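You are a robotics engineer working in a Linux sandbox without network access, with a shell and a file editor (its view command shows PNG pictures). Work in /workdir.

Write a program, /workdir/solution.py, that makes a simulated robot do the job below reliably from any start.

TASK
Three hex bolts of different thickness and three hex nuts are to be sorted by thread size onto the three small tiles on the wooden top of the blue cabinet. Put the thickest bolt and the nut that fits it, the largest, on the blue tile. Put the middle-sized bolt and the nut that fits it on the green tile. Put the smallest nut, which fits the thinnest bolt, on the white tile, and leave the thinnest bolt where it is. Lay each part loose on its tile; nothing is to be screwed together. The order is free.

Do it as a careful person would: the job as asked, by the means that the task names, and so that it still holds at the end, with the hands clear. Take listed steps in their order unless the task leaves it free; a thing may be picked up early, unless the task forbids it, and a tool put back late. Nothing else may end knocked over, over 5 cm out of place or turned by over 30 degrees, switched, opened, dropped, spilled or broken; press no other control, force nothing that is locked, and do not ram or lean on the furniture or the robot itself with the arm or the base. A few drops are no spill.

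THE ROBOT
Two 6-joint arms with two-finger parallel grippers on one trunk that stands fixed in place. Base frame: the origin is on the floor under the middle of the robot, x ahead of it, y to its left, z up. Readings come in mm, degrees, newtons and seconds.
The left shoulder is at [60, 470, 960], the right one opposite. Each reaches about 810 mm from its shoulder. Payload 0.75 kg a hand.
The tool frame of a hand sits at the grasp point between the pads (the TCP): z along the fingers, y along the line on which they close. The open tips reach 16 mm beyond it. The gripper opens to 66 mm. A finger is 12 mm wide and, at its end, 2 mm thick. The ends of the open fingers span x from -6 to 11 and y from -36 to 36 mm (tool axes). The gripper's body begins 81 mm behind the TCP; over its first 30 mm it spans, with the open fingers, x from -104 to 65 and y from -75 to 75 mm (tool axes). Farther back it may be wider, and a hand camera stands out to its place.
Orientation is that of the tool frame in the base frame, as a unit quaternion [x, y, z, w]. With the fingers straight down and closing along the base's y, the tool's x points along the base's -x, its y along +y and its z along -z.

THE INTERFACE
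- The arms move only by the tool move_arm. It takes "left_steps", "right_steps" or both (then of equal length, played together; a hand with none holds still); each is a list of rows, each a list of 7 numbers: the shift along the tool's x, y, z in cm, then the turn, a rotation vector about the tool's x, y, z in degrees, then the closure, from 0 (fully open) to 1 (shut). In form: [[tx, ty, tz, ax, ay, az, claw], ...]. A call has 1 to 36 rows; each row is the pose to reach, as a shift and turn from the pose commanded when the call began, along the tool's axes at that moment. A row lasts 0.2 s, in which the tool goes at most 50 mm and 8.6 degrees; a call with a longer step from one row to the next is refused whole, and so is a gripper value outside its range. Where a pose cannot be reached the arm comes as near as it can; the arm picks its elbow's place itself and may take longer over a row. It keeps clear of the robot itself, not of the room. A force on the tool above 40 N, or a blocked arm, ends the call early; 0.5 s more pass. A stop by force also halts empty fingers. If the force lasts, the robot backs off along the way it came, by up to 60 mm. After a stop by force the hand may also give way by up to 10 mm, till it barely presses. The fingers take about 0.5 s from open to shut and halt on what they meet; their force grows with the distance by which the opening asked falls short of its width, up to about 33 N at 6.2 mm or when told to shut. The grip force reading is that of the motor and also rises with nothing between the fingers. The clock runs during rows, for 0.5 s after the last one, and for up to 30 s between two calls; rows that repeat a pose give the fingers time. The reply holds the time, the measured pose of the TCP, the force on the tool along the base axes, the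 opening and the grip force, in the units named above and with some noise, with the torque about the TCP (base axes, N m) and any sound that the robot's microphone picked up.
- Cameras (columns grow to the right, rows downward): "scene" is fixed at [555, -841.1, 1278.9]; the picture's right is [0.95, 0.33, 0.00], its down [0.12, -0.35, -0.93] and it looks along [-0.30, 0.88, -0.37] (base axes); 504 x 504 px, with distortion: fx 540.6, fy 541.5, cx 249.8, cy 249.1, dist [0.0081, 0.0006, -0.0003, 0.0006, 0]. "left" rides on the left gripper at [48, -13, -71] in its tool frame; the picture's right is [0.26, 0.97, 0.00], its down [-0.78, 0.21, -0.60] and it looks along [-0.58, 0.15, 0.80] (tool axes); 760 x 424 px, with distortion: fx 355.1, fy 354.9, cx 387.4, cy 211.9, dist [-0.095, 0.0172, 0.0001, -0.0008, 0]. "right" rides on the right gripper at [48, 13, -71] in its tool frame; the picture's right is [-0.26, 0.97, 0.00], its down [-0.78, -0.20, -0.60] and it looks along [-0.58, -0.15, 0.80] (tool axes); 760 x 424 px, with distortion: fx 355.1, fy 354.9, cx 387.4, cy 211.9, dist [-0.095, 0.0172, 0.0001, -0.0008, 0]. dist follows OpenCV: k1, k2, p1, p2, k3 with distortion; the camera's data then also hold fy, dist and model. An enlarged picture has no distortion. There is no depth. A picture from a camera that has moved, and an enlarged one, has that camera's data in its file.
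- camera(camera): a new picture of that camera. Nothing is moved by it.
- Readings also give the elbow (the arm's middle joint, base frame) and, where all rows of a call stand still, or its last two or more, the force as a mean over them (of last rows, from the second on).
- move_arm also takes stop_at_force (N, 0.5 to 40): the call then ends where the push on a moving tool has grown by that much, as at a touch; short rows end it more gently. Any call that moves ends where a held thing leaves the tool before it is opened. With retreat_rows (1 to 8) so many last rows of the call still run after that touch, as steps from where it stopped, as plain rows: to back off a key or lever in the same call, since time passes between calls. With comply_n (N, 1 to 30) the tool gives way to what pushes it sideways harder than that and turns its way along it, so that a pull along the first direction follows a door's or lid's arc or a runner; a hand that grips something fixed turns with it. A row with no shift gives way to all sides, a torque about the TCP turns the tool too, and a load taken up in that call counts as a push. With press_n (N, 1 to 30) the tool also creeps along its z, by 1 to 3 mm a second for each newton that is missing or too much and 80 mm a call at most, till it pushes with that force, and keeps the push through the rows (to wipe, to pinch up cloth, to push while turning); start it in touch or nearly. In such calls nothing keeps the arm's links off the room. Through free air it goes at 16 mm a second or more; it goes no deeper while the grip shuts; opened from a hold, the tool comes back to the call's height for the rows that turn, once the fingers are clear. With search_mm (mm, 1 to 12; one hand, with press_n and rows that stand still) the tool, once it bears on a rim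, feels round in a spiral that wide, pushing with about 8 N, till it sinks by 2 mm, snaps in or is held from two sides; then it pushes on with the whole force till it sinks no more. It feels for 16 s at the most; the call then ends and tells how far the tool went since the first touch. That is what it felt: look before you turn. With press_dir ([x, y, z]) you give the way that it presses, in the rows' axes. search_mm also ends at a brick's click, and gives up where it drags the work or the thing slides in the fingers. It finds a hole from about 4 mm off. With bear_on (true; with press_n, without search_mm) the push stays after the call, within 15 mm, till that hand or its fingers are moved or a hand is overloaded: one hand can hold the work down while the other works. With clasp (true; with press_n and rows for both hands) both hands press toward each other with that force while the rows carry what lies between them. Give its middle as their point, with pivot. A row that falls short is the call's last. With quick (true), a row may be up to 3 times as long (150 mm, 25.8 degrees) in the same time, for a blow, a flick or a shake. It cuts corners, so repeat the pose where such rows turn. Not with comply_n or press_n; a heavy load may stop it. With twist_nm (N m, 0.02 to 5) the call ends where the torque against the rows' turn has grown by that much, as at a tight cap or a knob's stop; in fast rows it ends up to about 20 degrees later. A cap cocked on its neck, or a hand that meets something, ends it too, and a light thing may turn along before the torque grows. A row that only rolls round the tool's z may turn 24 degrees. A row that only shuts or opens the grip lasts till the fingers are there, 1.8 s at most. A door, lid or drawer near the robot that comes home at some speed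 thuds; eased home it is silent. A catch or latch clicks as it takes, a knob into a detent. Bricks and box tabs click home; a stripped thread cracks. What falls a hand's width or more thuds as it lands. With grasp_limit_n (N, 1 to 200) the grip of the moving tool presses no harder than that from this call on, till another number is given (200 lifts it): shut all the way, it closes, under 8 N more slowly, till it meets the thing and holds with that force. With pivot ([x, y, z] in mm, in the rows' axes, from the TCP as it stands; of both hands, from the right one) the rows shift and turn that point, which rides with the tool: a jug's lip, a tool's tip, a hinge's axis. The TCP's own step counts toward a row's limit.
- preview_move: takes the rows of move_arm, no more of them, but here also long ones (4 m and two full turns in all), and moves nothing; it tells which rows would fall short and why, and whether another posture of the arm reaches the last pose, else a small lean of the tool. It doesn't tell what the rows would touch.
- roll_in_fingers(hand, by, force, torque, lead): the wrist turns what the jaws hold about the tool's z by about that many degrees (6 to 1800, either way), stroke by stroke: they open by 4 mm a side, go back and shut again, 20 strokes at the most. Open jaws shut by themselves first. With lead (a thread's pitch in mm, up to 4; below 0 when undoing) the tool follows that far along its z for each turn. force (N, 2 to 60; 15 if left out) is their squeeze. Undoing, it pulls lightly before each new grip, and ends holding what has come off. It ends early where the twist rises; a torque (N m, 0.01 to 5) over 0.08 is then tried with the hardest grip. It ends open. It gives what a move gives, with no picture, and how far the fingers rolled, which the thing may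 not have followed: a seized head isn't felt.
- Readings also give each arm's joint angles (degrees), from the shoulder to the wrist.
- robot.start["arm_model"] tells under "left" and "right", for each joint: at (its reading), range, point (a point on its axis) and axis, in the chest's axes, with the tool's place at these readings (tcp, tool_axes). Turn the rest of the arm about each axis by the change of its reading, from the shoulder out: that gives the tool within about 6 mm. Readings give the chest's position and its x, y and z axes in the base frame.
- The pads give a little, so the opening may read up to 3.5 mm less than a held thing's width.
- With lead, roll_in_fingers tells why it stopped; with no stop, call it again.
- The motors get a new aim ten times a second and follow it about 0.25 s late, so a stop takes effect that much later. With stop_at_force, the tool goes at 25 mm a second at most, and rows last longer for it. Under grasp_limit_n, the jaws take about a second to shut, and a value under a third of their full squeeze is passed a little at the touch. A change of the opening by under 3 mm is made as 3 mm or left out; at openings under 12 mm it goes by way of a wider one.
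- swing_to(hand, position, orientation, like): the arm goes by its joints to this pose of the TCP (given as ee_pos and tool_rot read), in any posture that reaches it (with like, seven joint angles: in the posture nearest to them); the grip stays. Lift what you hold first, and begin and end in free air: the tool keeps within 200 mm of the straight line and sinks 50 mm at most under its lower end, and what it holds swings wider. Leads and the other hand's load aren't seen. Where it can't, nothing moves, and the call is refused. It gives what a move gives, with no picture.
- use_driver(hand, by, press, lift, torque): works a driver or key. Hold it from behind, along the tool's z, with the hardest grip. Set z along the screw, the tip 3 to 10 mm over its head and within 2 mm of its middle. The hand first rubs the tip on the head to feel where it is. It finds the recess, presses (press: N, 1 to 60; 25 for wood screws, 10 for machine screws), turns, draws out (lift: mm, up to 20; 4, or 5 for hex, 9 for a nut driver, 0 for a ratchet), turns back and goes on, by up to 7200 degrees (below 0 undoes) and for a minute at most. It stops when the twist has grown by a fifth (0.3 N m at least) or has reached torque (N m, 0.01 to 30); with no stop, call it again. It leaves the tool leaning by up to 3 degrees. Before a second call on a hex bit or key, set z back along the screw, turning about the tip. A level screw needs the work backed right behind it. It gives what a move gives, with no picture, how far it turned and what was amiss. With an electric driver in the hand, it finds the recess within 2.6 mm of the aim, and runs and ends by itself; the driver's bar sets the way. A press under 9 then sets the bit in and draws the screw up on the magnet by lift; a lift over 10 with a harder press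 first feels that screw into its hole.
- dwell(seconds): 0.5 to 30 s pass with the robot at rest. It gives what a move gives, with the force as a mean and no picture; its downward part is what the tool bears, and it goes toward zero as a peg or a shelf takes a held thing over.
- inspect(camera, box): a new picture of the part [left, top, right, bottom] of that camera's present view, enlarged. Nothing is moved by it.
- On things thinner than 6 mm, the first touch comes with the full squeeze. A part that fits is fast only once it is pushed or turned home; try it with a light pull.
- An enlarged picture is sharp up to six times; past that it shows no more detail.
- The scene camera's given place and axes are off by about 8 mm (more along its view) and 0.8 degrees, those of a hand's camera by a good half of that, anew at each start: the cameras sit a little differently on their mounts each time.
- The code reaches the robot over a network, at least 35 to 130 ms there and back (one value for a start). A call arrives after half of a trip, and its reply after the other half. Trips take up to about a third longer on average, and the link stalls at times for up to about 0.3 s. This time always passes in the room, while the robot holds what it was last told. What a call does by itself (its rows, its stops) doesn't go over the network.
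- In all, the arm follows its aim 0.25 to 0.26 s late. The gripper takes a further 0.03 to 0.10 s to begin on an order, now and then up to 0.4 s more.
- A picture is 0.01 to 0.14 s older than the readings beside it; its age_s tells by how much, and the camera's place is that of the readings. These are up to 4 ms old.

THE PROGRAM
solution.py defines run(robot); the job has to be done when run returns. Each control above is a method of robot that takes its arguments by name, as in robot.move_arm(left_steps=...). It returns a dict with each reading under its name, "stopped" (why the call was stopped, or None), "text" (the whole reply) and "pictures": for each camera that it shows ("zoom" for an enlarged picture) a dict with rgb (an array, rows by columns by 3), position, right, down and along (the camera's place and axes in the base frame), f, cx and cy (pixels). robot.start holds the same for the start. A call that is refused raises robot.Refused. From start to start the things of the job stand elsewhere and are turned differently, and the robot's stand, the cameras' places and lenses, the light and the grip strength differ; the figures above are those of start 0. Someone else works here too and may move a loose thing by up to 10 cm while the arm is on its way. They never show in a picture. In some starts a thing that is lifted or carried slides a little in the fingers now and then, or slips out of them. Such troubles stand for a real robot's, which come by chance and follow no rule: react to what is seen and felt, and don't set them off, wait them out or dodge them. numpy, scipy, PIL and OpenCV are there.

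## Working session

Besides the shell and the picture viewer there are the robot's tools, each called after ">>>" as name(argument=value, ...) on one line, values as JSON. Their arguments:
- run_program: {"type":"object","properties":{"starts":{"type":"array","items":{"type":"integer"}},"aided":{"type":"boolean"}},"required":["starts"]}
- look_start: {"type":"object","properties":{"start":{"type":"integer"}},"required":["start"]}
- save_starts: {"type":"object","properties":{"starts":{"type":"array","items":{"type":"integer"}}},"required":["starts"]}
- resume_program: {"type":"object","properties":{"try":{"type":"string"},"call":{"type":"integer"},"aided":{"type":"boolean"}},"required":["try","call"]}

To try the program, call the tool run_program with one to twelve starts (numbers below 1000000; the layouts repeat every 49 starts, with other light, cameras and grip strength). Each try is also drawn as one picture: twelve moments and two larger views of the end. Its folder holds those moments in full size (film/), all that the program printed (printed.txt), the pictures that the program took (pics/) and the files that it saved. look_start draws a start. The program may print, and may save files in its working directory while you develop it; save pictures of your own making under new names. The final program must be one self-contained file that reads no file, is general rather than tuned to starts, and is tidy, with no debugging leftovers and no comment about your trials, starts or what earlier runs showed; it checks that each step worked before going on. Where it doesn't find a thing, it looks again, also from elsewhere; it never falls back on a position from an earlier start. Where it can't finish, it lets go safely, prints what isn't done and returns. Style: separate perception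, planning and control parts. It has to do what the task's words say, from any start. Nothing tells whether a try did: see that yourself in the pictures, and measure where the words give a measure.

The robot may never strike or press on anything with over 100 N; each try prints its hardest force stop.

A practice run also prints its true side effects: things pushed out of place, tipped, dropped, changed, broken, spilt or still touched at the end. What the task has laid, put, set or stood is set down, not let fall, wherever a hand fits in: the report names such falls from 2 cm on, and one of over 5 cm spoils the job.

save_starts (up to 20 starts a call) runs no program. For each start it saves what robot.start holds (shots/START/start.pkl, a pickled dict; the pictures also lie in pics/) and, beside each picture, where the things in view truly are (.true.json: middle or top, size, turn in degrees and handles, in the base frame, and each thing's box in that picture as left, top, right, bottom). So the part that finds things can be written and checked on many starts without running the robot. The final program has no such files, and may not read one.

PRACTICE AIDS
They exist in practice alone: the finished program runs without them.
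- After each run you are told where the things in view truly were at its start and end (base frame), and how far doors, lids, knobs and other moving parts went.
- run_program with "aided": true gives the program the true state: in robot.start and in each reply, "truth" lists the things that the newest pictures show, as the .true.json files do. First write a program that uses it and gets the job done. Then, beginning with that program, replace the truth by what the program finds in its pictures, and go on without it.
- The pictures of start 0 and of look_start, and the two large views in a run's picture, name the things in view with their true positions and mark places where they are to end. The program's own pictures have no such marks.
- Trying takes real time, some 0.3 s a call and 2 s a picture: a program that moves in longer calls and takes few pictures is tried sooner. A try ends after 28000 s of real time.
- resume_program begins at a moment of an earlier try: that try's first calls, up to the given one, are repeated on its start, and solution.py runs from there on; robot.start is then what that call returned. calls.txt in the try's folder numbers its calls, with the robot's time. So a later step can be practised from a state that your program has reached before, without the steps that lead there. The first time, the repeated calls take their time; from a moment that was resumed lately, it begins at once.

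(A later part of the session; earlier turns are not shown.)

```bash
cd /workdir/dev; cat src/50_kinematics.py src/60_planning.py
```

```text
# =============================================================================
# Planning: the arms' kinematics
# =============================================================================

def tip_pose(place, facing, lean=0.0, roll=0.0):
    """Fingers down with their tips at `place`, closing across the heading `facing`.

    With `lean` they point ahead along that heading, with `roll` to its left.
    """
    return shift(*place) @ turn("z", facing) @ turn("x", roll) @ turn("y", 180 - lean)


class Kinematics:
    """Joint angles: azimuth, upper arm's elevation, elbow's bend, and the wrist's three turns."""

    LOWEST = np.array([-150, 15, 14, -120, 15, -165])
    HIGHEST = np.array([150, 150, 160, 120, 123, 165])

    def __init__(self, start, side):
        model = start["arm_model"][side]
        shoulder, elbow, wrist = np.array(model["point"])[[1, 3, 5]]
        self.shoulder = shoulder + start["chest position"]
        self.upper_arm = np.linalg.norm(elbow - shoulder)
        self.forearm = np.linalg.norm(wrist - elbow)
        self.hand = np.linalg.norm(model["tcp"] - wrist) + TIP_REACH

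    def joints(self, tip):
        upper, fore = self.upper_arm, self.forearm
        wrist = tip[:3, 3] - self.hand * tip[:3, 2] - self.shoulder
        stretch = (wrist @ wrist - upper ** 2 - fore ** 2) / (2 * upper * fore)
        bend = max(np.arccos(np.clip(stretch, -1, 1)), np.radians(self.LOWEST[2]))
        rise = (np.arctan2(wrist[2], np.hypot(*wrist[:2]))
                + np.arctan2(fore * np.sin(bend), upper + fore * np.cos(bend)))
        hand = (turn("z", heading(wrist)) @ turn("y", 90 - np.degrees(rise - bend))).T @ tip
        return np.array([heading(wrist), np.degrees(rise), np.degrees(bend), heading(hand[:, 2]),
                         np.degrees(np.arccos(np.clip(hand[2, 2], -1, 1))),
                         heading([-hand[2, 0], hand[2, 1]])])

    def tip(self, joints):
        azimuth, rise, bend, twist, pitch, roll = joints
        return (shift(*self.shoulder) @ turn("z", azimuth) @ turn("y", 90 - rise)
                @ shift(0, 0, self.upper_arm) @ turn("y", bend) @ shift(0, 0, self.forearm)
                @ turn("z", twist) @ turn("y", pitch) @ turn("z", roll) @ shift(0, 0, self.hand))

    def tilted(self, tip, spin):
        """The pose with the hand turned about the wrist."""
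        return nudged(tip @ shift(0, 0, -self.hand), spin=spin) @ shift(0, 0, self.hand)

    def limited(self, joints):
        return np.clip(joints, self.LOWEST, self.HIGHEST)

    def spare(self, joints):
        """How many degrees are left to the nearest limit."""
        return np.minimum(joints - self.LOWEST, self.HIGHEST - joints).min()

    def azimuth(self, place):
        return heading(place - self.shoulder)

    def line(self, start, goal, pace):
        """Joint angles that take the tips straight from start to goal in steps of `pace` mm.

        The hand turns about the vertical in the direction that its last joint allows.
        """
        def swing_and_facing(pose):
            facing = heading([pose[1, 1] - pose[0, 0], -pose[0, 1] - pose[1, 0]])
            azimuth = self.azimuth(pose[:3, 3])
            return np.r_[pose[:3, 3], spin_between(tip_pose(pose[:3, 3], facing), pose),
                         azimuth + wrapped(facing - azimuth)]

        first, last = swing_and_facing(start), swing_and_facing(goal)
        change = last - first
        steps = int(np.ceil(max(np.linalg.norm(change[:3]) / pace, np.linalg.norm(change[3:]) / 6, 1)))
        return [self.limited(self.joints(nudged(tip_pose(way[:3], way[6]), spin=way[3:6])))
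                for way in np.linspace(first, last, steps + 1)[1:]]


# =============================================================================
# Planning: grasps, places and ways
# =============================================================================

CARRY_HEIGHT = 38.0  # of the tips over the wood: clear of a bolt on a tile, and no more
HIGH_CARRY_HEIGHT = 85.0
TRAVEL_HEIGHT = 135.0  # of the empty tips over the shoulders

# Outermost points of the gripper's rail, motor, camera and wrist, in the frame between the tips.
GRIPPER_BODY = np.array([[x, side * y, z] for side in (-1, 1) for x, y, z in (
    (25, 50, -55), (-25, 50, -55), (35, 78, -100), (-35, 78, -100), (68, 35, -90),
    (-104, 35, -115), (-140, 35, -150), (40, 40, -220), (-40, 40, -220))], float)


@dataclass
class Stance:
    """How a hand stands with its tips on a surface, around a part at `place`."""
    place: np.ndarray
    facing: float
    lean: float
    roll: float
    opening: float
    cost: float = 0.0

    def tip(self, height=0.0):
        tilts = np.abs(np.sin(np.radians([self.lean, self.roll])))
        lowest_corner = tilts @ [FingerTips.HALF_WIDTH, self.opening / 2 + FingerTips.THICKNESS]
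        offset = carry(turn("z", self.facing), [0.1 * self.lean, 0, lowest_corner + height])
        return tip_pose(self.place + offset, self.facing, self.lean, self.roll)

    def backed_off(self, back, away):
        """The tips drawn back along the fingers, and toward the camera's side."""
        return self.tip() @ shift(back, 0, -away)

    def finger_points(self):
        return carry(self.tip(), [[x * (5 + 0.3 * up), side * (self.opening / 2 + out), -up]
                                  for x in (-1, 0, 1) for side in (-1, 1)
                                  for up, out in ((1, -4), (1, 2), (8, 5), (16, 8), (26, 12))])


@dataclass
class Transfer:
    side: str
    part: Part
    pick: Stance
    drop: Stance
    tile: Tile  # None where the part is only passed on by way of the wood
    cost: float


class Planner:
    """Weighs the ways in which one arm can move one part."""

    def __init__(self, side, kinematics, chart, part):
        self.side, self.kinematics, self.chart, self.part = side, kinematics, chart, part
        self.clutter = cKDTree(chart.clutter(apart_from=part))

    def intrusion(self, tip, area):
        """How much nearer than is safe the gripper's body comes; its high points count less."""
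        body = carry(tip, GRIPPER_BODY)
        weights = np.clip((300 - body[:, 2] + self.chart.level) / 150, 0.2, 1)
        return (weights * shortfall(self.chart.room.clearance(area, body), 25)).max()

    def cost(self, stance):
        tip = stance.tip()
        postures = [self.kinematics.joints(pose) for pose in (tip, shift(0, 0, CARRY_HEIGHT) @ tip)]
        spare = min(self.kinematics.spare(joints) for joints in postures)
        if spare < 8:
            return np.inf
        fingers = stance.finger_points()
        gap = self.clutter.query(fingers)[0].min()
        low = fingers[fingers[:, 2] < self.chart.level + TILE_HEIGHT]
        if len(low):
            gap = min([gap] + [-tile.margins(low).max() for tile in self.chart.tiles.values()])
        return ((shortfall(postures[1][2], 55) / 12) ** 2 + (shortfall(spare, 20) / 10) ** 2
                + (postures[0][5] / 90) ** 2 + (shortfall(gap, 18) / 8) ** 2 + 2 * shortfall(gap, 3)
                + 0.2 * self.intrusion(tip, "standing") + 0.015 * self.intrusion(tip, "unknown"))

    def feasible(self, stances):
        costed = [replace(stance, cost=stance.cost + self.cost(stance)) for stance in stances]
        return [stance for stance in costed if stance.cost < np.inf]

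    def picks(self, failed):
        """Grasps of the part. One like a grasp that has failed is worth less."""
        part, stances = self.part, []
        for angle, lean, roll, play in itertools.product(
                part.model.grip_headings, range(-30, 41, 10), (0, -10, 10, -20, 20), (20, 10)):
            facing = part.heading + angle
            repeats = sum(flat_distance(old.place, part.place) < 15 and abs(wrapped(old.facing - facing)) < 25
                          for old in failed)
            cost = (lean / (12 + min(part.model.height, 10))) ** 2 + (roll / 8) ** 2 + (20 - play) / 8 + repeats
            stances.append(Stance(part.place, facing, lean, roll, part.model.grip_width + play, cost))
        return self.feasible(stances)

    def drops(self, places, margin):
        """For each lean, the best way to set the part down. `margin` tells how safely points lie."""
        model, options = self.part.model, []
        half_length, half_width = np.abs(model.points[:, :2]).max(axis=0)
        footprint = [[x * half_length, y * half_width, 4] for x in (-1, -0.5, 0, 0.5, 1) for y in (-1, 1)]
        for place, swing in itertools.product(places, range(-90, 91, 15)):
            facing = self.kinematics.azimuth(place) + swing
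            points = carry(shift(*place) @ turn("z", facing), footprint)
            inside, gap = margin(points), self.clutter.query(points)[0].min()
            if inside > 8 and gap > 6:
                options.append((place, facing, (shortfall(inside, 26) / 9) ** 2 + (shortfall(gap, 32) / 11) ** 2))
        by_lean = [self.feasible(Stance(place, facing, lean, 0, model.grip_width + 14, cost)
                                 for place, facing, cost in options) for lean in range(-10, 51, 10)]
        return [min(stances, key=lambda stance: stance.cost) for stances in by_lean if stances]

    def transfers(self, tile, failed):
        """Ways to take the part to the tile."""
        grid = itertools.product(range(-55, 56, 11), (-9, 0, 9), [0])
        return self.paired(self.picks(failed), carry(tile.pose, list(grid)), tile.margin, tile)

    def relays(self, failed):
        """Ways to take the part to the bare wood midway between the arms, where both reach it."""
        def margin(points):
            return min([self.chart.room.distance("edge", points).min()]
                       + [-tile.margins(points).max() for tile in self.chart.tiles.values()]) - 15

        grid = np.array(list(itertools.product(range(250, 480, 25), range(-75, 76, 25), [self.chart.level])))
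        return self.paired(self.picks(failed), grid[flat_distance(grid, self.part.place) > 30], margin, None)

    def paired(self, picks, places, margin, tile):
        """A part comes down tilted by the change of lean, which a long one bears less well."""
        tolerance = 11 if self.part.model.kind == "bolt" else 17
        return [Transfer(self.side, self.part, pick, drop, tile,
                         pick.cost + drop.cost + (drop.lean / 28) ** 2 + ((drop.lean - pick.lean) / tolerance) ** 2)
                for drop in (self.drops(places, margin) if picks else []) for pick in picks]

    def carry_height(self, transfer):
        """Low, so that a part that slips falls little, unless the gripper has to clear something."""
        way = self.kinematics.line(transfer.pick.tip(CARRY_HEIGHT), transfer.drop.tip(CARRY_HEIGHT), 10)
        intrusions = [self.intrusion(self.kinematics.tip(joints), "standing") for joints in way]
        clear = max(intrusions) <= max(intrusions[0], intrusions[-1]) + 10
        return CARRY_HEIGHT if clear else HIGH_CARRY_HEIGHT


def plan_transfer(planners, tile, failed):
    """The best way to the tile or, if there is no good one, to a place from which there may be."""
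    options = [transfer for planner in planners for transfer in planner.transfers(tile, failed)]
    if not options:
        options = [transfer for planner in planners for transfer in planner.relays(failed)]
    if not options:
        raise Setback("no arm reaches it")
    return min(options, key=lambda transfer: transfer.cost)


def overhead(kinematics, tip):
    """The pose raised to the height at which an empty hand travels."""
    return nudged(tip, (kinematics.shoulder[2] + TRAVEL_HEIGHT - tip[2, 3]) * UP)


def travelling(kinematics, azimuth, radius, lean=0.0):
    place = carry(shift(*kinematics.shoulder) @ turn("z", azimuth), [radius, 0, TRAVEL_HEIGHT])
    return tip_pose(place, azimuth, lean)


def plan_parking(kinematics, side, scene):
    """A high, drawn-in pose that keeps the arm out of the middle of the scene camera's view."""
    def off_centre(pose):
        hand = carry(pose, np.vstack([GRIPPER_BODY, np.zeros(3)]))
        return -(unit(hand - scene.eye) @ scene.pose[:3, 2]).max()

    return max((travelling(kinematics, -SIDES[side] * inward, 210) for inward in (65, 30, 0, -30)), key=off_centre)


def plan_backdrops(kinematics, mount, chart):
    """Poses in which a hand's camera sees its open fingertips against the top, the surest first."""
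    def margin(tip):
        eye, fingers = (tip @ mount)[:3, 3], carry(tip, [[0, side * FULL_OPENING / 2, 0] for side in (-1, 1)])
        behind = eye + (fingers - eye) * (chart.level - eye[2]) / (fingers - eye)[:, 2:]
        return min(chart.room.distance("edge", behind).min(), chart.room.distance("standing", tip[:3, 3]) - 60, 60)

    poses = [travelling(kinematics, azimuth, radius) for radius in (250, 310, 370) for azimuth in range(-60, 61, 20)]
    return sorted(poses, key=lambda tip: -margin(tip))[:4]


def plan_lookouts(chart, wanted):
    """Places to look at with a hand's camera: where wanted parts were put, then all over the top."""
    likely = [hint.place[:2] for hint in reversed(chart.hints) if hint.name in wanted and hint.weight > 0]
    return likely + [(x, side * y) for side in (1, -1) for y in (70, 270) for x in (290, 410, 530)]


def plan_vantage(kinematics, chart, place):
    """A pose, clear of tall things, from which the hand's camera sees a place."""
    azimuth = heading(place - kinematics.shoulder[:2])
    for radius in np.arange(np.clip(flat_distance(place, kinematics.shoulder) - 90, 211, 500), 210, -30):
        tip = travelling(kinematics, azimuth, radius, lean=shortfall(-radius, -400) / 5)
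        if chart.room.distance("standing", tip[:3, 3]) > 70 if chart.room else tip[0, 3] < 330:
            return tip
    return travelling(kinematics, azimuth, 210)
```

```bash
cd /workdir/dev; cat src/70_control.py src/80_hand.py; cat wrap.py
```

```text
# =============================================================================
# Control: the arms
# =============================================================================

class Arm:
    """Moves one arm's fingertips to poses on the chart, allowing for the lag of its soft joints."""

    ROWS_PER_CALL = 36
    ROW_SHIFT, ROW_TURN = 45.0, 8.0
    TOUCH_STEP, TOUCH_FORCE = 2.0, 2.5
    GRIP_FORCE = 40.0

    def __init__(self, robot, side):
        self.robot, self.side = robot, side
        self.kinematics = Kinematics(robot.start, side)
        self.origin = np.zeros(3)  # what has to be added to a reading to get a place on the chart
        self.tilt = np.zeros(3)  # how the hand is turned from what the motors tell
        self.closure = 0.0
        # How many degrees each joint stays behind its aim when it turns back, and forth.
        self.lag = np.array([[-0.12, 0.22, -0.9, -0.1, -0.15, -0.15], [0.13, 2.15, 0.0, 0.1, 0.2, 0.2]])
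        self.friction = 0.0  # the largest upward force that the joints have feigned in free air
        self.read(robot.start)
        self.aim, self.aim_is_known = self.reading, False

    @property
    def tip(self):
        return self.kinematics.tilted(self.reading, self.tilt)

    def read(self, reply):
        tcp = shift(*self.origin + reply[f"{self.side}_ee_pos"])
        tcp[:3, :3] = Rotation.from_quat(reply[f"{self.side}_tool_rot"]).as_matrix()
        self.reading = tcp @ shift(0, 0, TIP_REACH)
        self.opening = reply[f"{self.side}_width"]
        self.force = np.array(reply.get(f"{self.side}_mean force", reply[f"{self.side}_ft_force"]))

    def relocate(self, origin):
        """Corrects where the arm is believed to stand on the chart; nothing moves."""
        by, self.origin = origin - self.origin, origin
        self.kinematics.shoulder = self.kinematics.shoulder + by
        self.reading, self.aim = nudged(self.reading, by), nudged(self.aim, by)

    def lag_band(self, joints):
        """The lags at this posture: the shoulder lifts the harder, the farther the arm is out."""
        reach = flat_distance(self.kinematics.tip(joints)[:3, 3], self.kinematics.shoulder)
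        band = self.lag.copy()
        band[1, 1] += 0.0048 * (reach - 450)
        return band

    def move(self, *goals, pace=30.0, opening=None, free_air=True):
        """Takes the tips straight from goal to goal. Moves in free air also refine the lags."""
        kinematics = self.kinematics
        if opening is not None:
            self.closure = 1 - opening / FULL_OPENING
        stations = [self.reading] + [kinematics.tilted(goal, -self.tilt) for goal in goals]
        path = [kinematics.joints(self.reading)]
        for start, goal in zip(stations, stations[1:]):
            path += kinematics.line(start, goal, pace)
        lag, aims = kinematics.joints(self.aim) - path[0], []
        for before, joints in zip(path, path[1:]):
            band = self.lag_band(joints)
            lag = np.clip(np.clip(lag, *band) + 12 * (joints - before), *band)
            aims.append(kinematics.tip(joints + lag))
        self.play(aims + aims[-1:] * 2)
        if free_air and self.aim_is_known:
            surprise = np.clip(path[-1] - kinematics.joints(self.reading), -0.6, 0.6)
            self.lag += 0.5 * surprise * (lag == band)
            self.lag[1] = np.maximum(self.lag[1], self.lag[0] + 0.05)
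            self.friction = max(self.friction, min(self.force[2], 15.0))

    def touch_down(self, goal, above, below):
        """Lowers the tips in small steps from over `goal` till they bear, and eases the push off."""
        for height in np.arange(above, -below, -self.TOUCH_STEP):
            self.move(nudged(goal, height * UP), pace=8.0, free_air=False)
            held_up = self.tip[2, 3] - goal[2, 3] - height
            if self.force[2] > self.friction + self.TOUCH_FORCE or held_up > 8:
                joints = self.kinematics.joints(self.reading)
                self.play([self.kinematics.tip(joints + self.lag_band(joints).mean(axis=0))] * 2)
                return
        raise Setback("there is no surface where one was seen")

    def grip(self, opening):
        self.closure = 1 - min(opening / FULL_OPENING, 1)
        self.play([self.aim] * 4)

    def play(self, aims):
        """Sends tip poses as rows of move_arm. A call that ends early is a setback."""
        rows = [self.aim]
        for aim in aims:
            by, spin, last = aim[:3, 3] - rows[-1][:3, 3], spin_between(rows[-1], aim), rows[-1]
            count = int(max(np.linalg.norm(by) / self.ROW_SHIFT, np.linalg.norm(spin) / self.ROW_TURN)) + 1
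            rows += [nudged(last, by * k / count, spin * k / count) for k in range(1, count + 1)]
        for first in range(1, len(rows), self.ROWS_PER_CALL):
            batch = rows[first:first + self.ROWS_PER_CALL]
            try:
                reply = self.robot.move_arm(**{f"{self.side}_steps": [self.row(aim) for aim in batch]},
                                            grasp_limit_n=self.GRIP_FORCE)
            except self.robot.Refused as refusal:
                raise Setback(f"the {self.side} arm refused a move: {refusal}") from refusal
            self.read(reply)
            if reply["stopped"]:
                self.aim, self.aim_is_known = self.reading, False
                raise Setback(f"the {self.side} arm stopped: {reply['stopped']}")
            self.aim = batch[-1]

    def row(self, aim):
        step = shift(0, 0, TIP_REACH) @ np.linalg.inv(self.aim) @ aim @ shift(0, 0, -TIP_REACH)
        return [*(step[:3, 3] / 10).tolist(), *spin_between(np.eye(4), step).tolist(), float(self.closure)]

    def fix_aim(self):
        """In free air: gives the arm an absolute aim, since rows only count from the last one."""
        tcp = nudged(self.aim, -self.origin) @ shift(0, 0, -TIP_REACH)
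        with suppress(self.robot.Refused):
            reply = self.robot.swing_to(hand=self.side, position=tcp[:3, 3].tolist(),
                                        orientation=Rotation.from_matrix(tcp[:3, :3]).as_quat().tolist())
            self.read(reply)
            self.aim_is_known = not reply["stopped"]


# =============================================================================
# Control: picking up and setting down
# =============================================================================

class NotThere(Setback):
    """What lies at a charted place is not the part that was expected."""


class Hand:
    """An arm with its camera."""

    PAD_GIVE = 2.5

    def __init__(self, robot, side, scene):
        self.arm = Arm(robot, side)
        self.eye = HandEye(robot, self.arm)
        self.scene = scene
        self.suspected_origin, self.tilt_gain = self.arm.origin, 0.8
        self.source = None  # the stance in which the part in the fingers was picked up

    def calibrate(self, chart):
        for pose in plan_backdrops(self.arm.kinematics, self.eye.mount, chart):
            if not self.eye.calibrated:
                self.arm.move(pose, opening=FULL_OPENING)
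                self.eye.look()

    def pick_up(self, part, stance):
        arm = self.arm
        vantage = stance.backed_off(40, 95)
        arm.move(overhead(arm.kinematics, vantage), vantage, opening=FULL_OPENING)
        part, stance = self.home_in(part, stance, [part.model], reach=50, rise=28)
        arm.move(stance.backed_off(10, 40), pace=20, opening=stance.opening + 12)
        rivals = [model for model in MODELS if (model.kind, model.lying) == (part.model.kind, part.model.lying)]
        part, stance = self.home_in(part, stance, rivals, reach=14, rise=10)
        arm.move(stance.tip(16), pace=12, opening=stance.opening)
        part, stance = self.home_in(part, stance, [part.model], reach=8, rise=4)
        stance = self.straddle(part, stance)
        arm.grip(0)
        self.check_hold(part)
        self.source = stance
        held = carry(np.linalg.inv(arm.tip), part.points)
        self.eye.load = [held + 4 * unit(held - held.mean(axis=0)) + [0, side, 0] for side in (-3, 3)]

    def home_in(self, part, stance, models, reach, rise):
        """Looks at the part, and corrects the arm's place on the chart and the stance's facing by it."""
        arm = self.arm
        seen = sight_part(self.eye.look(part.middle, reach + part.model.radius + 8), part, models, reach, rise)
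        if seen.score < FAINT_FIT or seen.model is not part.model:
            raise NotThere("the hand's camera does not see it there")
        origin = arm.origin + part.place - seen.place
        if flat_distance(origin, arm.origin) > 28 and flat_distance(origin, self.suspected_origin) > 15:
            self.suspected_origin = origin
            raise Setback("it seems to have been moved")
        in_hand = carry(np.linalg.inv(arm.tip), seen.place)
        if part.model.usual:
            arm.tilt = np.clip(arm.tilt + self.tilt_gain * np.degrees(np.cross(seen.pose[:3, 2], UP)), -10, 10)
            self.tilt_gain = max(0.75 * self.tilt_gain, 0.4)
        arm.relocate(arm.origin + part.place - carry(arm.tip, in_hand))
        turned = wrapped(seen.heading - part.heading, part.model.symmetry)
        return (replace(part, pose=nudged(part.pose, spin=turned * UP)),
                replace(stance, facing=stance.facing + turned))

    def straddle(self, part, stance):
        """Sets the open tips down on both sides of the part."""
        arm = self.arm
        for slack in (1.0, 1.3, 1.7):
            arm.touch_down(stance.tip(), above=5, below=12)
            part, stance = self.home_in(part, stance, [part.model], reach=8, rise=3)
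            along, across, height = carry(turn("z", -stance.facing), (arm.tip - stance.tip())[:3, 3])
            if abs(along) < 2.5 * slack and abs(across) < 3.5 * slack and height < 2.2 * slack:
                return stance
            arm.move(nudged(arm.tip, 12 * UP), pace=12)
        raise Setback("the fingers do not come down around it")

    def check_hold(self, part):
        width = part.model.grip_width
        if not width - self.PAD_GIVE < self.arm.opening < width / np.cos(np.pi / 6) + 0.5:
            raise Setback(f"the fingers hold something {self.arm.opening:.1f} mm wide")

    def deliver(self, transfer, height):
        """Carries the part at `height` over its source, and sets it down."""
        self.carry_to(transfer.drop, height)
        self.check_hold(transfer.part)
        self.set_down(self.line_up(transfer.drop, transfer.tile) if transfer.tile else transfer.drop)

    def line_up(self, stance, tile):
        """The stance, moved along with the tile as the hand's camera sees it."""
        for _ in range(4):
            seen = sight_tile(self.eye.look(), tile)
            if seen is None:
                break
            place = carry(seen.pose @ np.linalg.inv(tile.pose), stance.place)
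            correction, stance, tile = flat_distance(place, stance.place), replace(stance, place=place), seen
            if correction < 8:
                return stance
            self.arm.move(stance.tip(CARRY_HEIGHT - TILE_HEIGHT), pace=12)
        raise Setback(f"the {tile.colour} tile is not where it was")

    def carry_to(self, stance, height):
        arm = self.arm
        level = min(stance.place[2], self.source.place[2])
        lifted = nudged(arm.tip, shortfall(arm.tip[2, 3], level + height) * UP)
        arm.move(lifted, pace=12)
        rise = level - stance.place[2]
        arm.move(stance.tip(rise + height), stance.tip(rise + CARRY_HEIGHT - 3), pace=20)

    def set_down(self, stance):
        self.arm.touch_down(stance.tip(), above=10, below=20)
        self.arm.grip(stance.opening)
        self.source = None

    def withdraw(self):
        """Puts back what is still in the fingers, lets go and parks the arm."""
        arm = self.arm
        if self.source and arm.opening > 1:
            with suppress(Setback):
                self.carry_to(self.source, CARRY_HEIGHT)
                self.set_down(self.source)
        self.source, self.eye.load = None, []
        for _ in range(3):
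            with suppress(Setback):
                if arm.closure == 1:
                    arm.grip(arm.opening + 14)
                clear = nudged(arm.tip, 25 * UP)
                arm.move(clear, pace=12, free_air=False)
                arm.move(overhead(arm.kinematics, clear @ shift(0, 0, -110)),
                         plan_parking(arm.kinematics, arm.side, self.scene.camera()), pace=40)
                break
        arm.fix_aim()


# =============================================================================
# Control: the job
# =============================================================================

class Sorter:
    """Charts the top afresh before each part, so that every step is checked by the next look."""

    ATTEMPTS, SEARCHES = 7, 2

    def __init__(self, robot):
        self.scene = Eye(robot, "scene")
        self.hands = {side: Hand(robot, side, self.scene) for side in SIDES}
        self.centre, self.hints, self.failed_picks = None, [], []
        self.attempts, self.vain_searches = Counter(), Counter()

    def sort(self):
        """Does the job as far as it can be done, and returns what is left of it."""
        for hand in sorted(self.hands.values(), key=lambda hand: -abs(hand.arm.tip[1, 3])):
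            hand.withdraw()
        while True:
            chart = self.survey()
            left = [(name, colour) for name, colour in JOB if not chart.lies_on(name, colour)]
            doable = [(name, colour) for name, colour in left if name in chart.parts
                      and colour in chart.tiles and self.attempts[name] < self.ATTEMPTS]
            if doable:
                self.attempt(chart, *min(doable, key=lambda step: self.attempts[step[0]]))
            elif not left or not self.worth_searching(chart):
                return left

    def worth_searching(self, chart):
        return [name for name in chart.missing() if self.vain_searches[name] < self.SEARCHES]

    def survey(self):
        """Charts the top with the scene camera, and looks with the hands for what that misses."""
        chart, busy = Chart(self.centre, self.hints), None
        chart.take_in(self.scene)
        for place in plan_lookouts(chart, chart.missing()):
            if not self.worth_searching(chart):
                break
            hand = self.hands["left" if place[1] > 0 else "right"]
            if busy not in (None, hand):
                busy.withdraw()
            busy = hand
            with suppress(Setback):
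                hand.arm.move(plan_vantage(hand.arm.kinematics, chart, place), opening=FULL_OPENING)
                chart.take_in(hand.eye)
        if busy:
            busy.withdraw()
        self.vain_searches.update(chart.missing())
        self.centre = chart.centre
        return chart

    def attempt(self, chart, name, colour):
        self.attempts[name] += 1
        part, hand = chart.parts[name], None
        planners = {side: Planner(side, hand.arm.kinematics, chart, part) for side, hand in self.hands.items()}
        try:
            transfer = plan_transfer(planners.values(), chart.tiles[colour], self.failed_picks)
            hand = self.hands[transfer.side]
            hand.calibrate(chart)
            hand.pick_up(part, transfer.pick)
            for other in self.hands.values():
                other.arm.relocate(hand.arm.origin)
            hand.deliver(transfer, planners[transfer.side].carry_height(transfer))
            self.hints.append(Hint(name, transfer.drop.place, 0.1))
        except Setback as setback:
            print(f"M{name[1]} {name[0]}: {setback}; looking again.")
            if hand:
                self.failed_picks.append(transfer.pick)
            if isinstance(setback, NotThere):
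                self.hints.append(Hint(name, part.place, -0.1))
        if hand:
            hand.withdraw()


def run(robot):
    for (kind, size), colour in Sorter(robot).sort():
        print(f"Not done: the M{size} {kind} is not seen on the {colour} tile.")


# ---------------------------------------------------------------- dev logging
import pickle as _pk, time as _tm, traceback as _tb
np.set_printoptions(suppress=True,precision=1,linewidth=200,floatmode='fixed')
_T=[];_R=[];_S={'t':0,'n':0,'truth':{}}
def _log(*a): _T.append(f"{_S['n']:3d} {_S['t']:6.1f} "+' '.join(str(x) for x in a))
def _nm(m): return m.name[0][0]+str(m.name[1])+'*'*(not m.usual)
def _pv(v): return dict(png=cv2.imencode('.png',v.rgb)[1],lens=v.lens,pose=v.pose.copy(),free=np.packbits(v.free))
def _pp(p): return (MODELS.index(p.model),p.pose,p.score)
class _Rec:
    def __init__(s,robot): s.r=robot; s.start=robot.start; s.Refused=robot.Refused; s.see(s.start)
    def see(s,o):
        _S['t']=o.get('t',_S['t'])
        for t in o.get('truth',[]):
            if 'hex' in t['name']:
                old=_S['truth'].get(t['name'])
                if old and np.linalg.norm(np.subtract(old['centre'],t['centre']))>2.5: _log('   TRUTH',t['name'],old['centre'],'->',t['centre'],t.get('yaw'))
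                _S['truth'][t['name']]=t
    def __getattr__(s,n):
        f=getattr(s.r,n)
        def g(**k):
            try: o=f(**k)
            except s.Refused as e: _log('REFUSED',n,e); raise
            _S['n']+=1; s.see(o)
            if o.get('stopped'): _log('STOPPED',o['stopped'],'|',o['text'][:300].replace('\n',' / '))
            elif n=='move_arm':
                ex=[l for l in o['text'].split('\n') if l and not l.startswith(('t:','left','right','chest','truth'))]
                if ex and ex!=_S.get('ex'): _log('   text',' / '.join(ex)[:300])
                _S['ex']=ex
            return o
        return g
def _wrap(owner,name,after,before=None):
    f=owner[name] if isinstance(owner,dict) else getattr(owner,name)
    def g(*a,**k):
        if before: before(*a,**k)
        r=f(*a,**k); after(r,*a,**k); return r
    if isinstance(owner,dict): owner[name]=g
    else: setattr(owner,name,g)
_G=globals()
def _a(r,v,e,ms,reach,rise):
    _log('sight',len(_R),_nm(e.model),'->',_nm(r.model),f'{r.score:.2f}','d',r.place-e.place,'yaw %.0f'%wrapped(r.heading-e.heading,e.model.symmetry),'tilt',np.degrees(r.pose[:2,2]))
    _R.append(dict(kind='part',view=_pv(v),exp=_pp(e),models=[MODELS.index(m) for m in ms],reach=reach,rise=rise,res=[_pp(r)]))
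_wrap(_G,'sight_part',_a)
def _a(r,v,e):
    _log('tile',len(_R),e.colour,None if r is None else (r.place-e.place,round(wrapped(heading(r.pose[:,0])-heading(e.pose[:,0])))))
    _R.append(dict(kind='tile',view=_pv(v),colour=e.colour,exp=e.pose,tiles={} if r is None else {r.colour:r.pose}))
_wrap(_G,'sight_tile',_a)
_wrap(_G,'sight_fingers',lambda r,v,o:_log('fingers %.2f'%r[1],r[0][:3,3]))
def _b(c,*a): _S['k']=len(c.sightings)
def _a(r,c,v,t,*more):
    _log('  zoom',len(_R),t.round(),[[(_nm(p.model),round(float(p.score),2)) for p in f[:2]] for f in c.sightings[_S['k']:]])
    _R.append(dict(kind='zoom',view=_pv(v),target=t,centre=c.centre,tiles={k:t.pose for k,t in c.tiles.items()},res=[_pp(f[0]) for f in c.sightings[_S['k']:]]))
_wrap(Chart,'add_things',_a,_b)
def _a(r,c,v):
    _log('full',len(_R),'level %.0f'%c.level,{k:t.place[:2].round() for k,t in c.tiles.items()})
    _R.append(dict(kind='full',view=_pv(v),centre=c.centre,tiles={k:t.pose for k,t in c.tiles.items()},truth=dict(_S['truth'])))
_wrap(Chart,'add_tiles',_a)
_wrap(Sorter,'survey',lambda c,s:_log('CHART',' '.join(f'{_nm(p.model)}:{p.score:.2f}{p.place.round().astype(int)}' for p in sorted(c.parts.values(),key=lambda p:p.model.name)),'missing',c.missing()))
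def _st(s): return f'{s.place.round()} facing {wrapped(s.facing):.0f} lean {s.lean} roll {s.roll} open {s.opening:.0f} cost {s.cost:.1f}'
_wrap(_G,'plan_transfer',lambda t,*a:_log('PLAN',_nm(t.part.model),t.side,'| pick',_st(t.pick),'| drop',_st(t.drop),t.tile and t.tile.colour,'total %.1f'%t.cost))
_wrap(Arm,'move',lambda r,a,*g,**k:_log('      mv',a.side[0],g[-1][:3,3],'err',a.tip[:3,3]-g[-1][:3,3],'F',a.force,'w',a.opening))
_wrap(Arm,'grip',lambda r,a,o:_log('grip',round(o,1),'w',a.opening,'tip',a.tip[:3,3],'F',a.force))
_wrap(Arm,'touch_down',lambda r,a,g,**k:_log('touch',a.tip[:3,3]-g[:3,3],'F',a.force,'fric %.1f'%a.friction,'origin',a.origin,'tilt',a.tilt[:2]))
def print(*a,_p=print): _log('PRINT',*a); _p(*a)
_run=run
def run(robot):
    t0=_tm.process_time()
    try: _run(_Rec(robot))
    except BaseException: _log(_tb.format_exc()); raise
    finally:
        _log('END cpu %.0f'%(_tm.process_time()-t0))
        open('trace.txt','w').write('\n'.join(_T)+'\n'); _pk.dump(_R,open('rec.pkl','wb'))
```

```bash
cd /workdir/dev; cat show.py z1.py; ls ../runs | tail -30; grep -v ' mv ' ../runs/009_start12/trace.txt | grep -n -E 'CHART|PLAN|PRINT|INJECT|TRUTH|sight|END' | cut -c1-230 | tail -70
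```

```text
from t1 import *
import glob
def view_of(d):
    K=d['lens']; v=View(dict(rgb=cv2.imdecode(d['png'],1),f=K[0,0],fy=K[1,1],cx=K[0,2],cy=K[1,2]),d['pose'])
    v.free=np.unpackbits(d['free'])[:v.free.size].reshape(v.free.shape)>0; return v
def part_of(p): return Part(MODELS[p[0]],p[1],p[2])
def recs(run): return pickle.load(open(f'/workdir/runs/{run}/rec.pkl','rb'))
def pic(r,label='',parts=None,tiles=None,v=None):
    v=v or view_of(r['view']); free=v.free; v.free=free|True
    im=draw(v,[part_of(p) for p in r.get('res',[])] if parts is None else parts); v.free=free
    cv2.drawContours(im,cv2.findContours((~free).astype(np.uint8),cv2.RETR_LIST,cv2.CHAIN_APPROX_NONE)[0],-1,(255,120,0),1)
    for k,p in (r.get('tiles',{}) if tiles is None else tiles).items(): cv2.polylines(im,[np.clip(v.project(Tile(k,p).corners),-1e4,1e4).round().astype(np.int32)],True,(255,0,255),1)
    cv2.putText(im,label,(5,20),0,.7,(255,255,255),2); return im
if __name__=='__main__':
    cols,sc=int(sys.argv[1]),float(sys.argv[2]); ims=[]
    for a in sys.argv[3:]:
        if 'start' in a: R=recs(a); run=a
        elif a.isdigit(): ims.append(pic(R[int(a)],run[9:]+':'+a))
        else: ims+=[pic(r,run[9:]+':'+str(i)) for i,r in enumerate(R) if r['kind']==a]
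    mont(ims,'v/m.png',cols,sc)
from show import *
run=sys.argv[1]; R=recs(run); ims=[]
for i in map(int,sys.argv[2:]):
    r=R[i]; v=view_of(r['view']); tiles={k:Tile(k,p) for k,p in r['tiles'].items()}
    for b in find_blobs(v,r['centre'][2],tiles):
        if not v.shows(b.middle,22*v.scale(b.middle)): continue
        fits=identify(v,b,.7 if v.size[0]==v.size[1] else 3)
        print(i,b.middle,round(b.area),[(p.model.name[0][0]+str(p.model.name[1])+'*'*(not p.model.usual),round(float(p.score),2)) for p in sorted(fits,key=lambda p:-p.score)[:4]])
        fits.sort(key=lambda p:-p.score)
        ims+=[cv2.cvtColor((b.evidence*255).astype(np.uint8),cv2.COLOR_GRAY2BGR),draw(v,fits[:1]),draw(v,fits[1:2])]
mont(ims,'v/m.png',3,.7)
002_start1
003_start0
003_start2
003_start6
004_start0
004_start14
004_start16
004_start4
004_start8
005_start4
006_start0
006_start14
006_start16
006_start8
007_start1
007_start2
007_start3
007_start5
007_start6
007_start7
008_start10
008_start11
008_start13
008_start9
009_start12
009_start15
009_start17
53: 72  123.3 CHART b6:0.74[562  18 890] b8:0.80[393 -52 882] b10:0.80[353 169 882] n6:0.73[349 -10 882] n8:0.91[ 375 -187  882] n10:0.82[536 189 890] missing []
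54: 72  123.3 INJECT tile 80
55: 72  123.3 PLAN b8 right | pick [393.0 -52.0 882.0] facing -32 lean 0 roll 10 open 28 cost 2.8 | drop [ 428.0 -136.0  890.0] facing -2 lean 0 roll 0 open 22 cost 0.3 green total 3.1
56: 74  163.8 sight 33 b8 -> b8 0.65 d [ -7.9 -18.9  -4.0] yaw 1 tilt [1.0 0.4]
57: 76  166.5 sight 34 b8 -> b8 0.65 d [ 0.9 -0.9  0.4] yaw -1 tilt [0.3 0.0]
58: 78  169.1 sight 35 b8 -> b8 0.73 d [ 0.3 -0.5  0.2] yaw -0 tilt [-0.1 -0.2]
60: 84  175.4 sight 36 b8 -> b8 0.66 d [ 0.6 -0.2 -0.4] yaw -0 tilt [-0.4 -0.1]
62: 86  179.0    TRUTH size eight hex bolt [386.0, -56.0, 895.0] -> [387.0, -56.0, 926.0] 148.0
63: 87  181.4    TRUTH size eight hex bolt [387.0, -56.0, 926.0] -> [423.0, -142.0, 924.0] 178.0
65: 88  181.4 PRINT M8 bolt: the green tile is not where it was; looking again.
66: 89  182.7    TRUTH size eight hex bolt [423.0, -142.0, 924.0] -> [424.0, -143.0, 927.0] 178.0
67: 90  185.1    TRUTH size eight hex bolt [424.0, -143.0, 927.0] -> [386.0, -57.0, 927.0] 147.0
68: 91  186.9    TRUTH size eight hex bolt [386.0, -57.0, 927.0] -> [386.0, -56.0, 903.0] 147.0
69: 92  188.1    TRUTH size eight hex bolt [386.0, -56.0, 903.0] -> [386.0, -56.0, 900.0] 147.0
70: 93  189.3    TRUTH size eight hex bolt [386.0, -56.0, 900.0] -> [385.0, -57.0, 897.0] 147.0
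81:109  202.9 CHART b6:0.73[562  18 890] b8:0.76[394 -51 882] b10:0.81[353 169 882] n6:0.72[349 -10 882] n8:0.91[ 375 -187  882] n10:0.82[536 189 890] missing []
82:109  202.9 INJECT slip
83:109  202.9 PLAN n8 right | pick [ 375.0 -187.0  882.0] facing 61 lean 0 roll 0 open 33 cost 0.0 | drop [ 457.0 -190.0  890.0] facing 34 lean 0 roll 0 open 27 cost 0.0 green total 0.0
84:111  231.8 sight 46 n8 -> n8 0.92 d [-6.5  8.8  2.7] yaw 2 tilt [ 0.8 -1.0]
85:113  234.1 sight 47 n8 -> n8 0.83 d [ 1.8 -1.7 -0.5] yaw -0 tilt [ 0.5 -1.1]
86:115  236.3 sight 48 n8 -> n8 0.82 d [ 1.3 -0.6 -0.4] yaw -1 tilt [-1.6 -0.3]
88:121  242.5 sight 49 n8 -> n8 0.89 d [-0.1 -0.5  0.5] yaw 1 tilt [ 1.3 -0.4]
90:123  246.2    TRUTH size eight hex nut [366.0, -190.0, 891.0] -> [366.0, -191.0, 928.0] -88.0
91:124  248.4    TRUTH size eight hex nut [366.0, -191.0, 928.0] -> [406.0, -193.0, 925.0] -116.0
92:125  250.4    TRUTH size eight hex nut [406.0, -193.0, 925.0] -> [384.0, -185.0, 894.0] -161.0
95:126  251.9 PRINT M8 nut: injected slip; looking again.
156:202  444.2 CHART b6:0.67[562  18 890] b8:0.76[394 -51 882] b10:0.80[353 169 882] n6:0.80[356 -13 882] n8*:0.47[ 400 -185  882] n10:0.82[536 189 890] missing []
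157:202  444.2 INJECT slip
158:202  444.2 PLAN n6 left | pick [356.0 -13.0 882.0] facing -54 lean 20 roll 0 open 30 cost 5.0 | drop [590.0  57.0 890.0] facing -39 lean 40 roll 0 open 24 cost 0.7 white total 9.1
159:204  450.8 sight 109 n6 -> n6 0.78 d [-15.9   3.1   4.0] yaw 0 tilt [ 1.0 -0.2]
160:206  452.9 sight 110 n6 -> n6 0.67 d [-0.3 -0.3 -1.0] yaw -0 tilt [0.4 0.6]
161:208  455.0 sight 111 n6 -> n6 0.68 d [-0.3 -0.5 -0.4] yaw 0 tilt [0.1 0.5]
163:216  463.5 sight 112 n6 -> n6 0.73 d [-0.3 -0.1 -0.2] yaw -1 tilt [0.0 0.3]
165:225  473.2 sight 113 n6 -> n6 0.76 d [-0.1  0.2 -0.1] yaw 0 tilt [0.2 0.2]
167:227  476.9    TRUTH size six hex nut [339.0, -13.0, 891.0] -> [338.0, -13.0, 927.0] 35.0
168:228  480.2    TRUTH size six hex nut [338.0, -13.0, 927.0] -> [539.0, 45.0, 927.0] 51.0
169:229  482.2    TRUTH size six hex nut [539.0, 45.0, 927.0] -> [542.0, 43.0, 899.0] 50.0
172:230  483.8 PRINT M6 nut: injected slip; looking again.
210:276  612.7 CHART b6:0.72[561  18 890] b8:0.75[394 -51 882] b10:0.80[353 169 882] n6:0.73[551  45 890] n8:0.55[ 402 -191  882] n10:0.82[536 189 890] missing []
211:276  612.7 INJECT slip
212:276  612.7 PLAN b10 left | pick [353.0 169.0 882.0] facing -11 lean 20 roll 0 open 30 cost 1.2 | drop [575.0 206.0 890.0] facing 17 lean 20 roll 0 open 24 cost 5.8 blue total 7.5
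213:278  617.7 sight 150 b10 -> b10 0.54 d [13.1 -1.4 -1.4] yaw -1 tilt [-1.4  1.1]
214:280  620.5 sight 151 b10 -> b10 0.78 d [-1.1 -0.2  0.1] yaw 2 tilt [-0.8 -0.2]
215:282  623.1 sight 152 b10 -> b10 0.76 d [-0.5 -0.7  0.6] yaw -0 tilt [-0.4 -0.0]
217:288  629.4 sight 153 b10 -> b10 0.69 d [ 0.0 -0.0 -0.0] yaw -0 tilt [-0.1 -0.2]
219:290  632.9    TRUTH size ten hex bolt [345.0, 166.0, 896.0] -> [345.0, 165.0, 932.0] 168.0
220:291  635.9    TRUTH size ten hex bolt [345.0, 165.0, 932.0] -> [503.0, 193.0, 924.0] -164.0
221:292  638.3    TRUTH size ten hex bolt [503.0, 193.0, 924.0] -> [511.0, 187.0, 902.0] -132.0
224:293  639.9 PRINT M10 bolt: injected slip; looking again.
279:363  797.0 CHART b6:0.67[561  18 890] b8:0.75[394 -51 882] b10:0.58[518 188 890] n6:0.73[551  45 890] n8*:0.45[ 401 -185  882] n10:0.57[537 189 890] missing []
280:363  797.0 INJECT tile 31
281:363  797.0 PLAN b8 right | pick [394.0 -51.0 882.0] facing 146 lean 0 roll 0 open 28 cost 1.6 | drop [ 511.0 -221.0  890.0] facing -1 lean 0 roll 0 open 22 cost 0.1 green total 1.7
282:365  805.5 sight 207 b8 -> b8 0.73 d [-1.4 -2.3 -7.3] yaw 4 tilt [1.4 0.3]
283:367  808.2 sight 208 b8 -> b8 0.79 d [ 4.4 -1.9  6.6] yaw -2 tilt [ 1.7 -0.1]
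284:369  810.5 sight 209 b8 -> b8 0.78 d [ 0.3 -0.2  0.5] yaw -0 tilt [0.7 0.0]
286:375  816.6 sight 210 b8 -> b8 0.78 d [ 0.0  0.2 -0.1] yaw 0 tilt [ 0.5 -0.1]
288:377  820.4    TRUTH size eight hex bolt [388.0, -53.0, 895.0] -> [387.0, -53.0, 931.0] 147.0
289:378  826.5    TRUTH size eight hex bolt [387.0, -53.0, 931.0] -> [496.0, -222.0, 925.0] -2.0
291:380  828.2    TRUTH size eight hex bolt [496.0, -222.0, 925.0] -> [479.0, -204.0, 927.0] -2.0
293:382  829.9    TRUTH size eight hex bolt [479.0, -204.0, 927.0] -> [480.0, -201.0, 909.0] -2.0
294:384  832.3    TRUTH size eight hex bolt [479.0, -200.0, 909.0] -> [479.0, -201.0, 905.0] -2.0
346:454  984.7 CHART b6:0.67[561  18 890] b8:0.77[ 489 -197  890] b10:0.59[518 188 890] n6:0.73[551  45 890] n8*:0.45[ 399 -183  882] n10:0.57[537 189 890] missing []
347:454  984.7 PLAN n8* right | pick [ 399.0 -183.0  882.0] facing 24 lean 0 roll 0 open 17 cost 3.6 | drop [ 438.0 -176.0  890.0] facing 67 lean 0 roll 0 open 21 cost 1.5 green total 5.1
348:456  989.5 sight 262 n8* -> n8* 0.91 d [ 4.0  4.4 -7.8] yaw -3 tilt [2.9 0.2]
349:458  991.8 sight 263 n8* -> n6* 0.56 d [  2.3  -2.4 -11.9] yaw -5 tilt [3.5 4.9]
350:458  991.8 PRINT M8 nut: the hand's camera does not see it there; looking again.
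434:562 1227.2 CHART b6:0.67[561  18 890] b8:0.78[ 489 -197  890] b10:0.58[518 188 890] n6:0.74[551  45 890] n10:0.57[537 189 890] missing [('nut', 8)]
515:660 1456.8 CHART b6:0.67[561  18 890] b8:0.77[ 489 -197  890] b10:0.59[518 188 890] n6:0.73[551  45 890] n10:0.57[537 189 890] missing [('nut', 8)]
516:660 1456.8 PRINT Not done: the M8 nut is not seen on the green tile.
517:660 1456.8 END cpu 979
```

```bash
cd /workdir/dev; python3 show.py 2 1 009_start12 59 122 262 263
```

```text
(no output)
```

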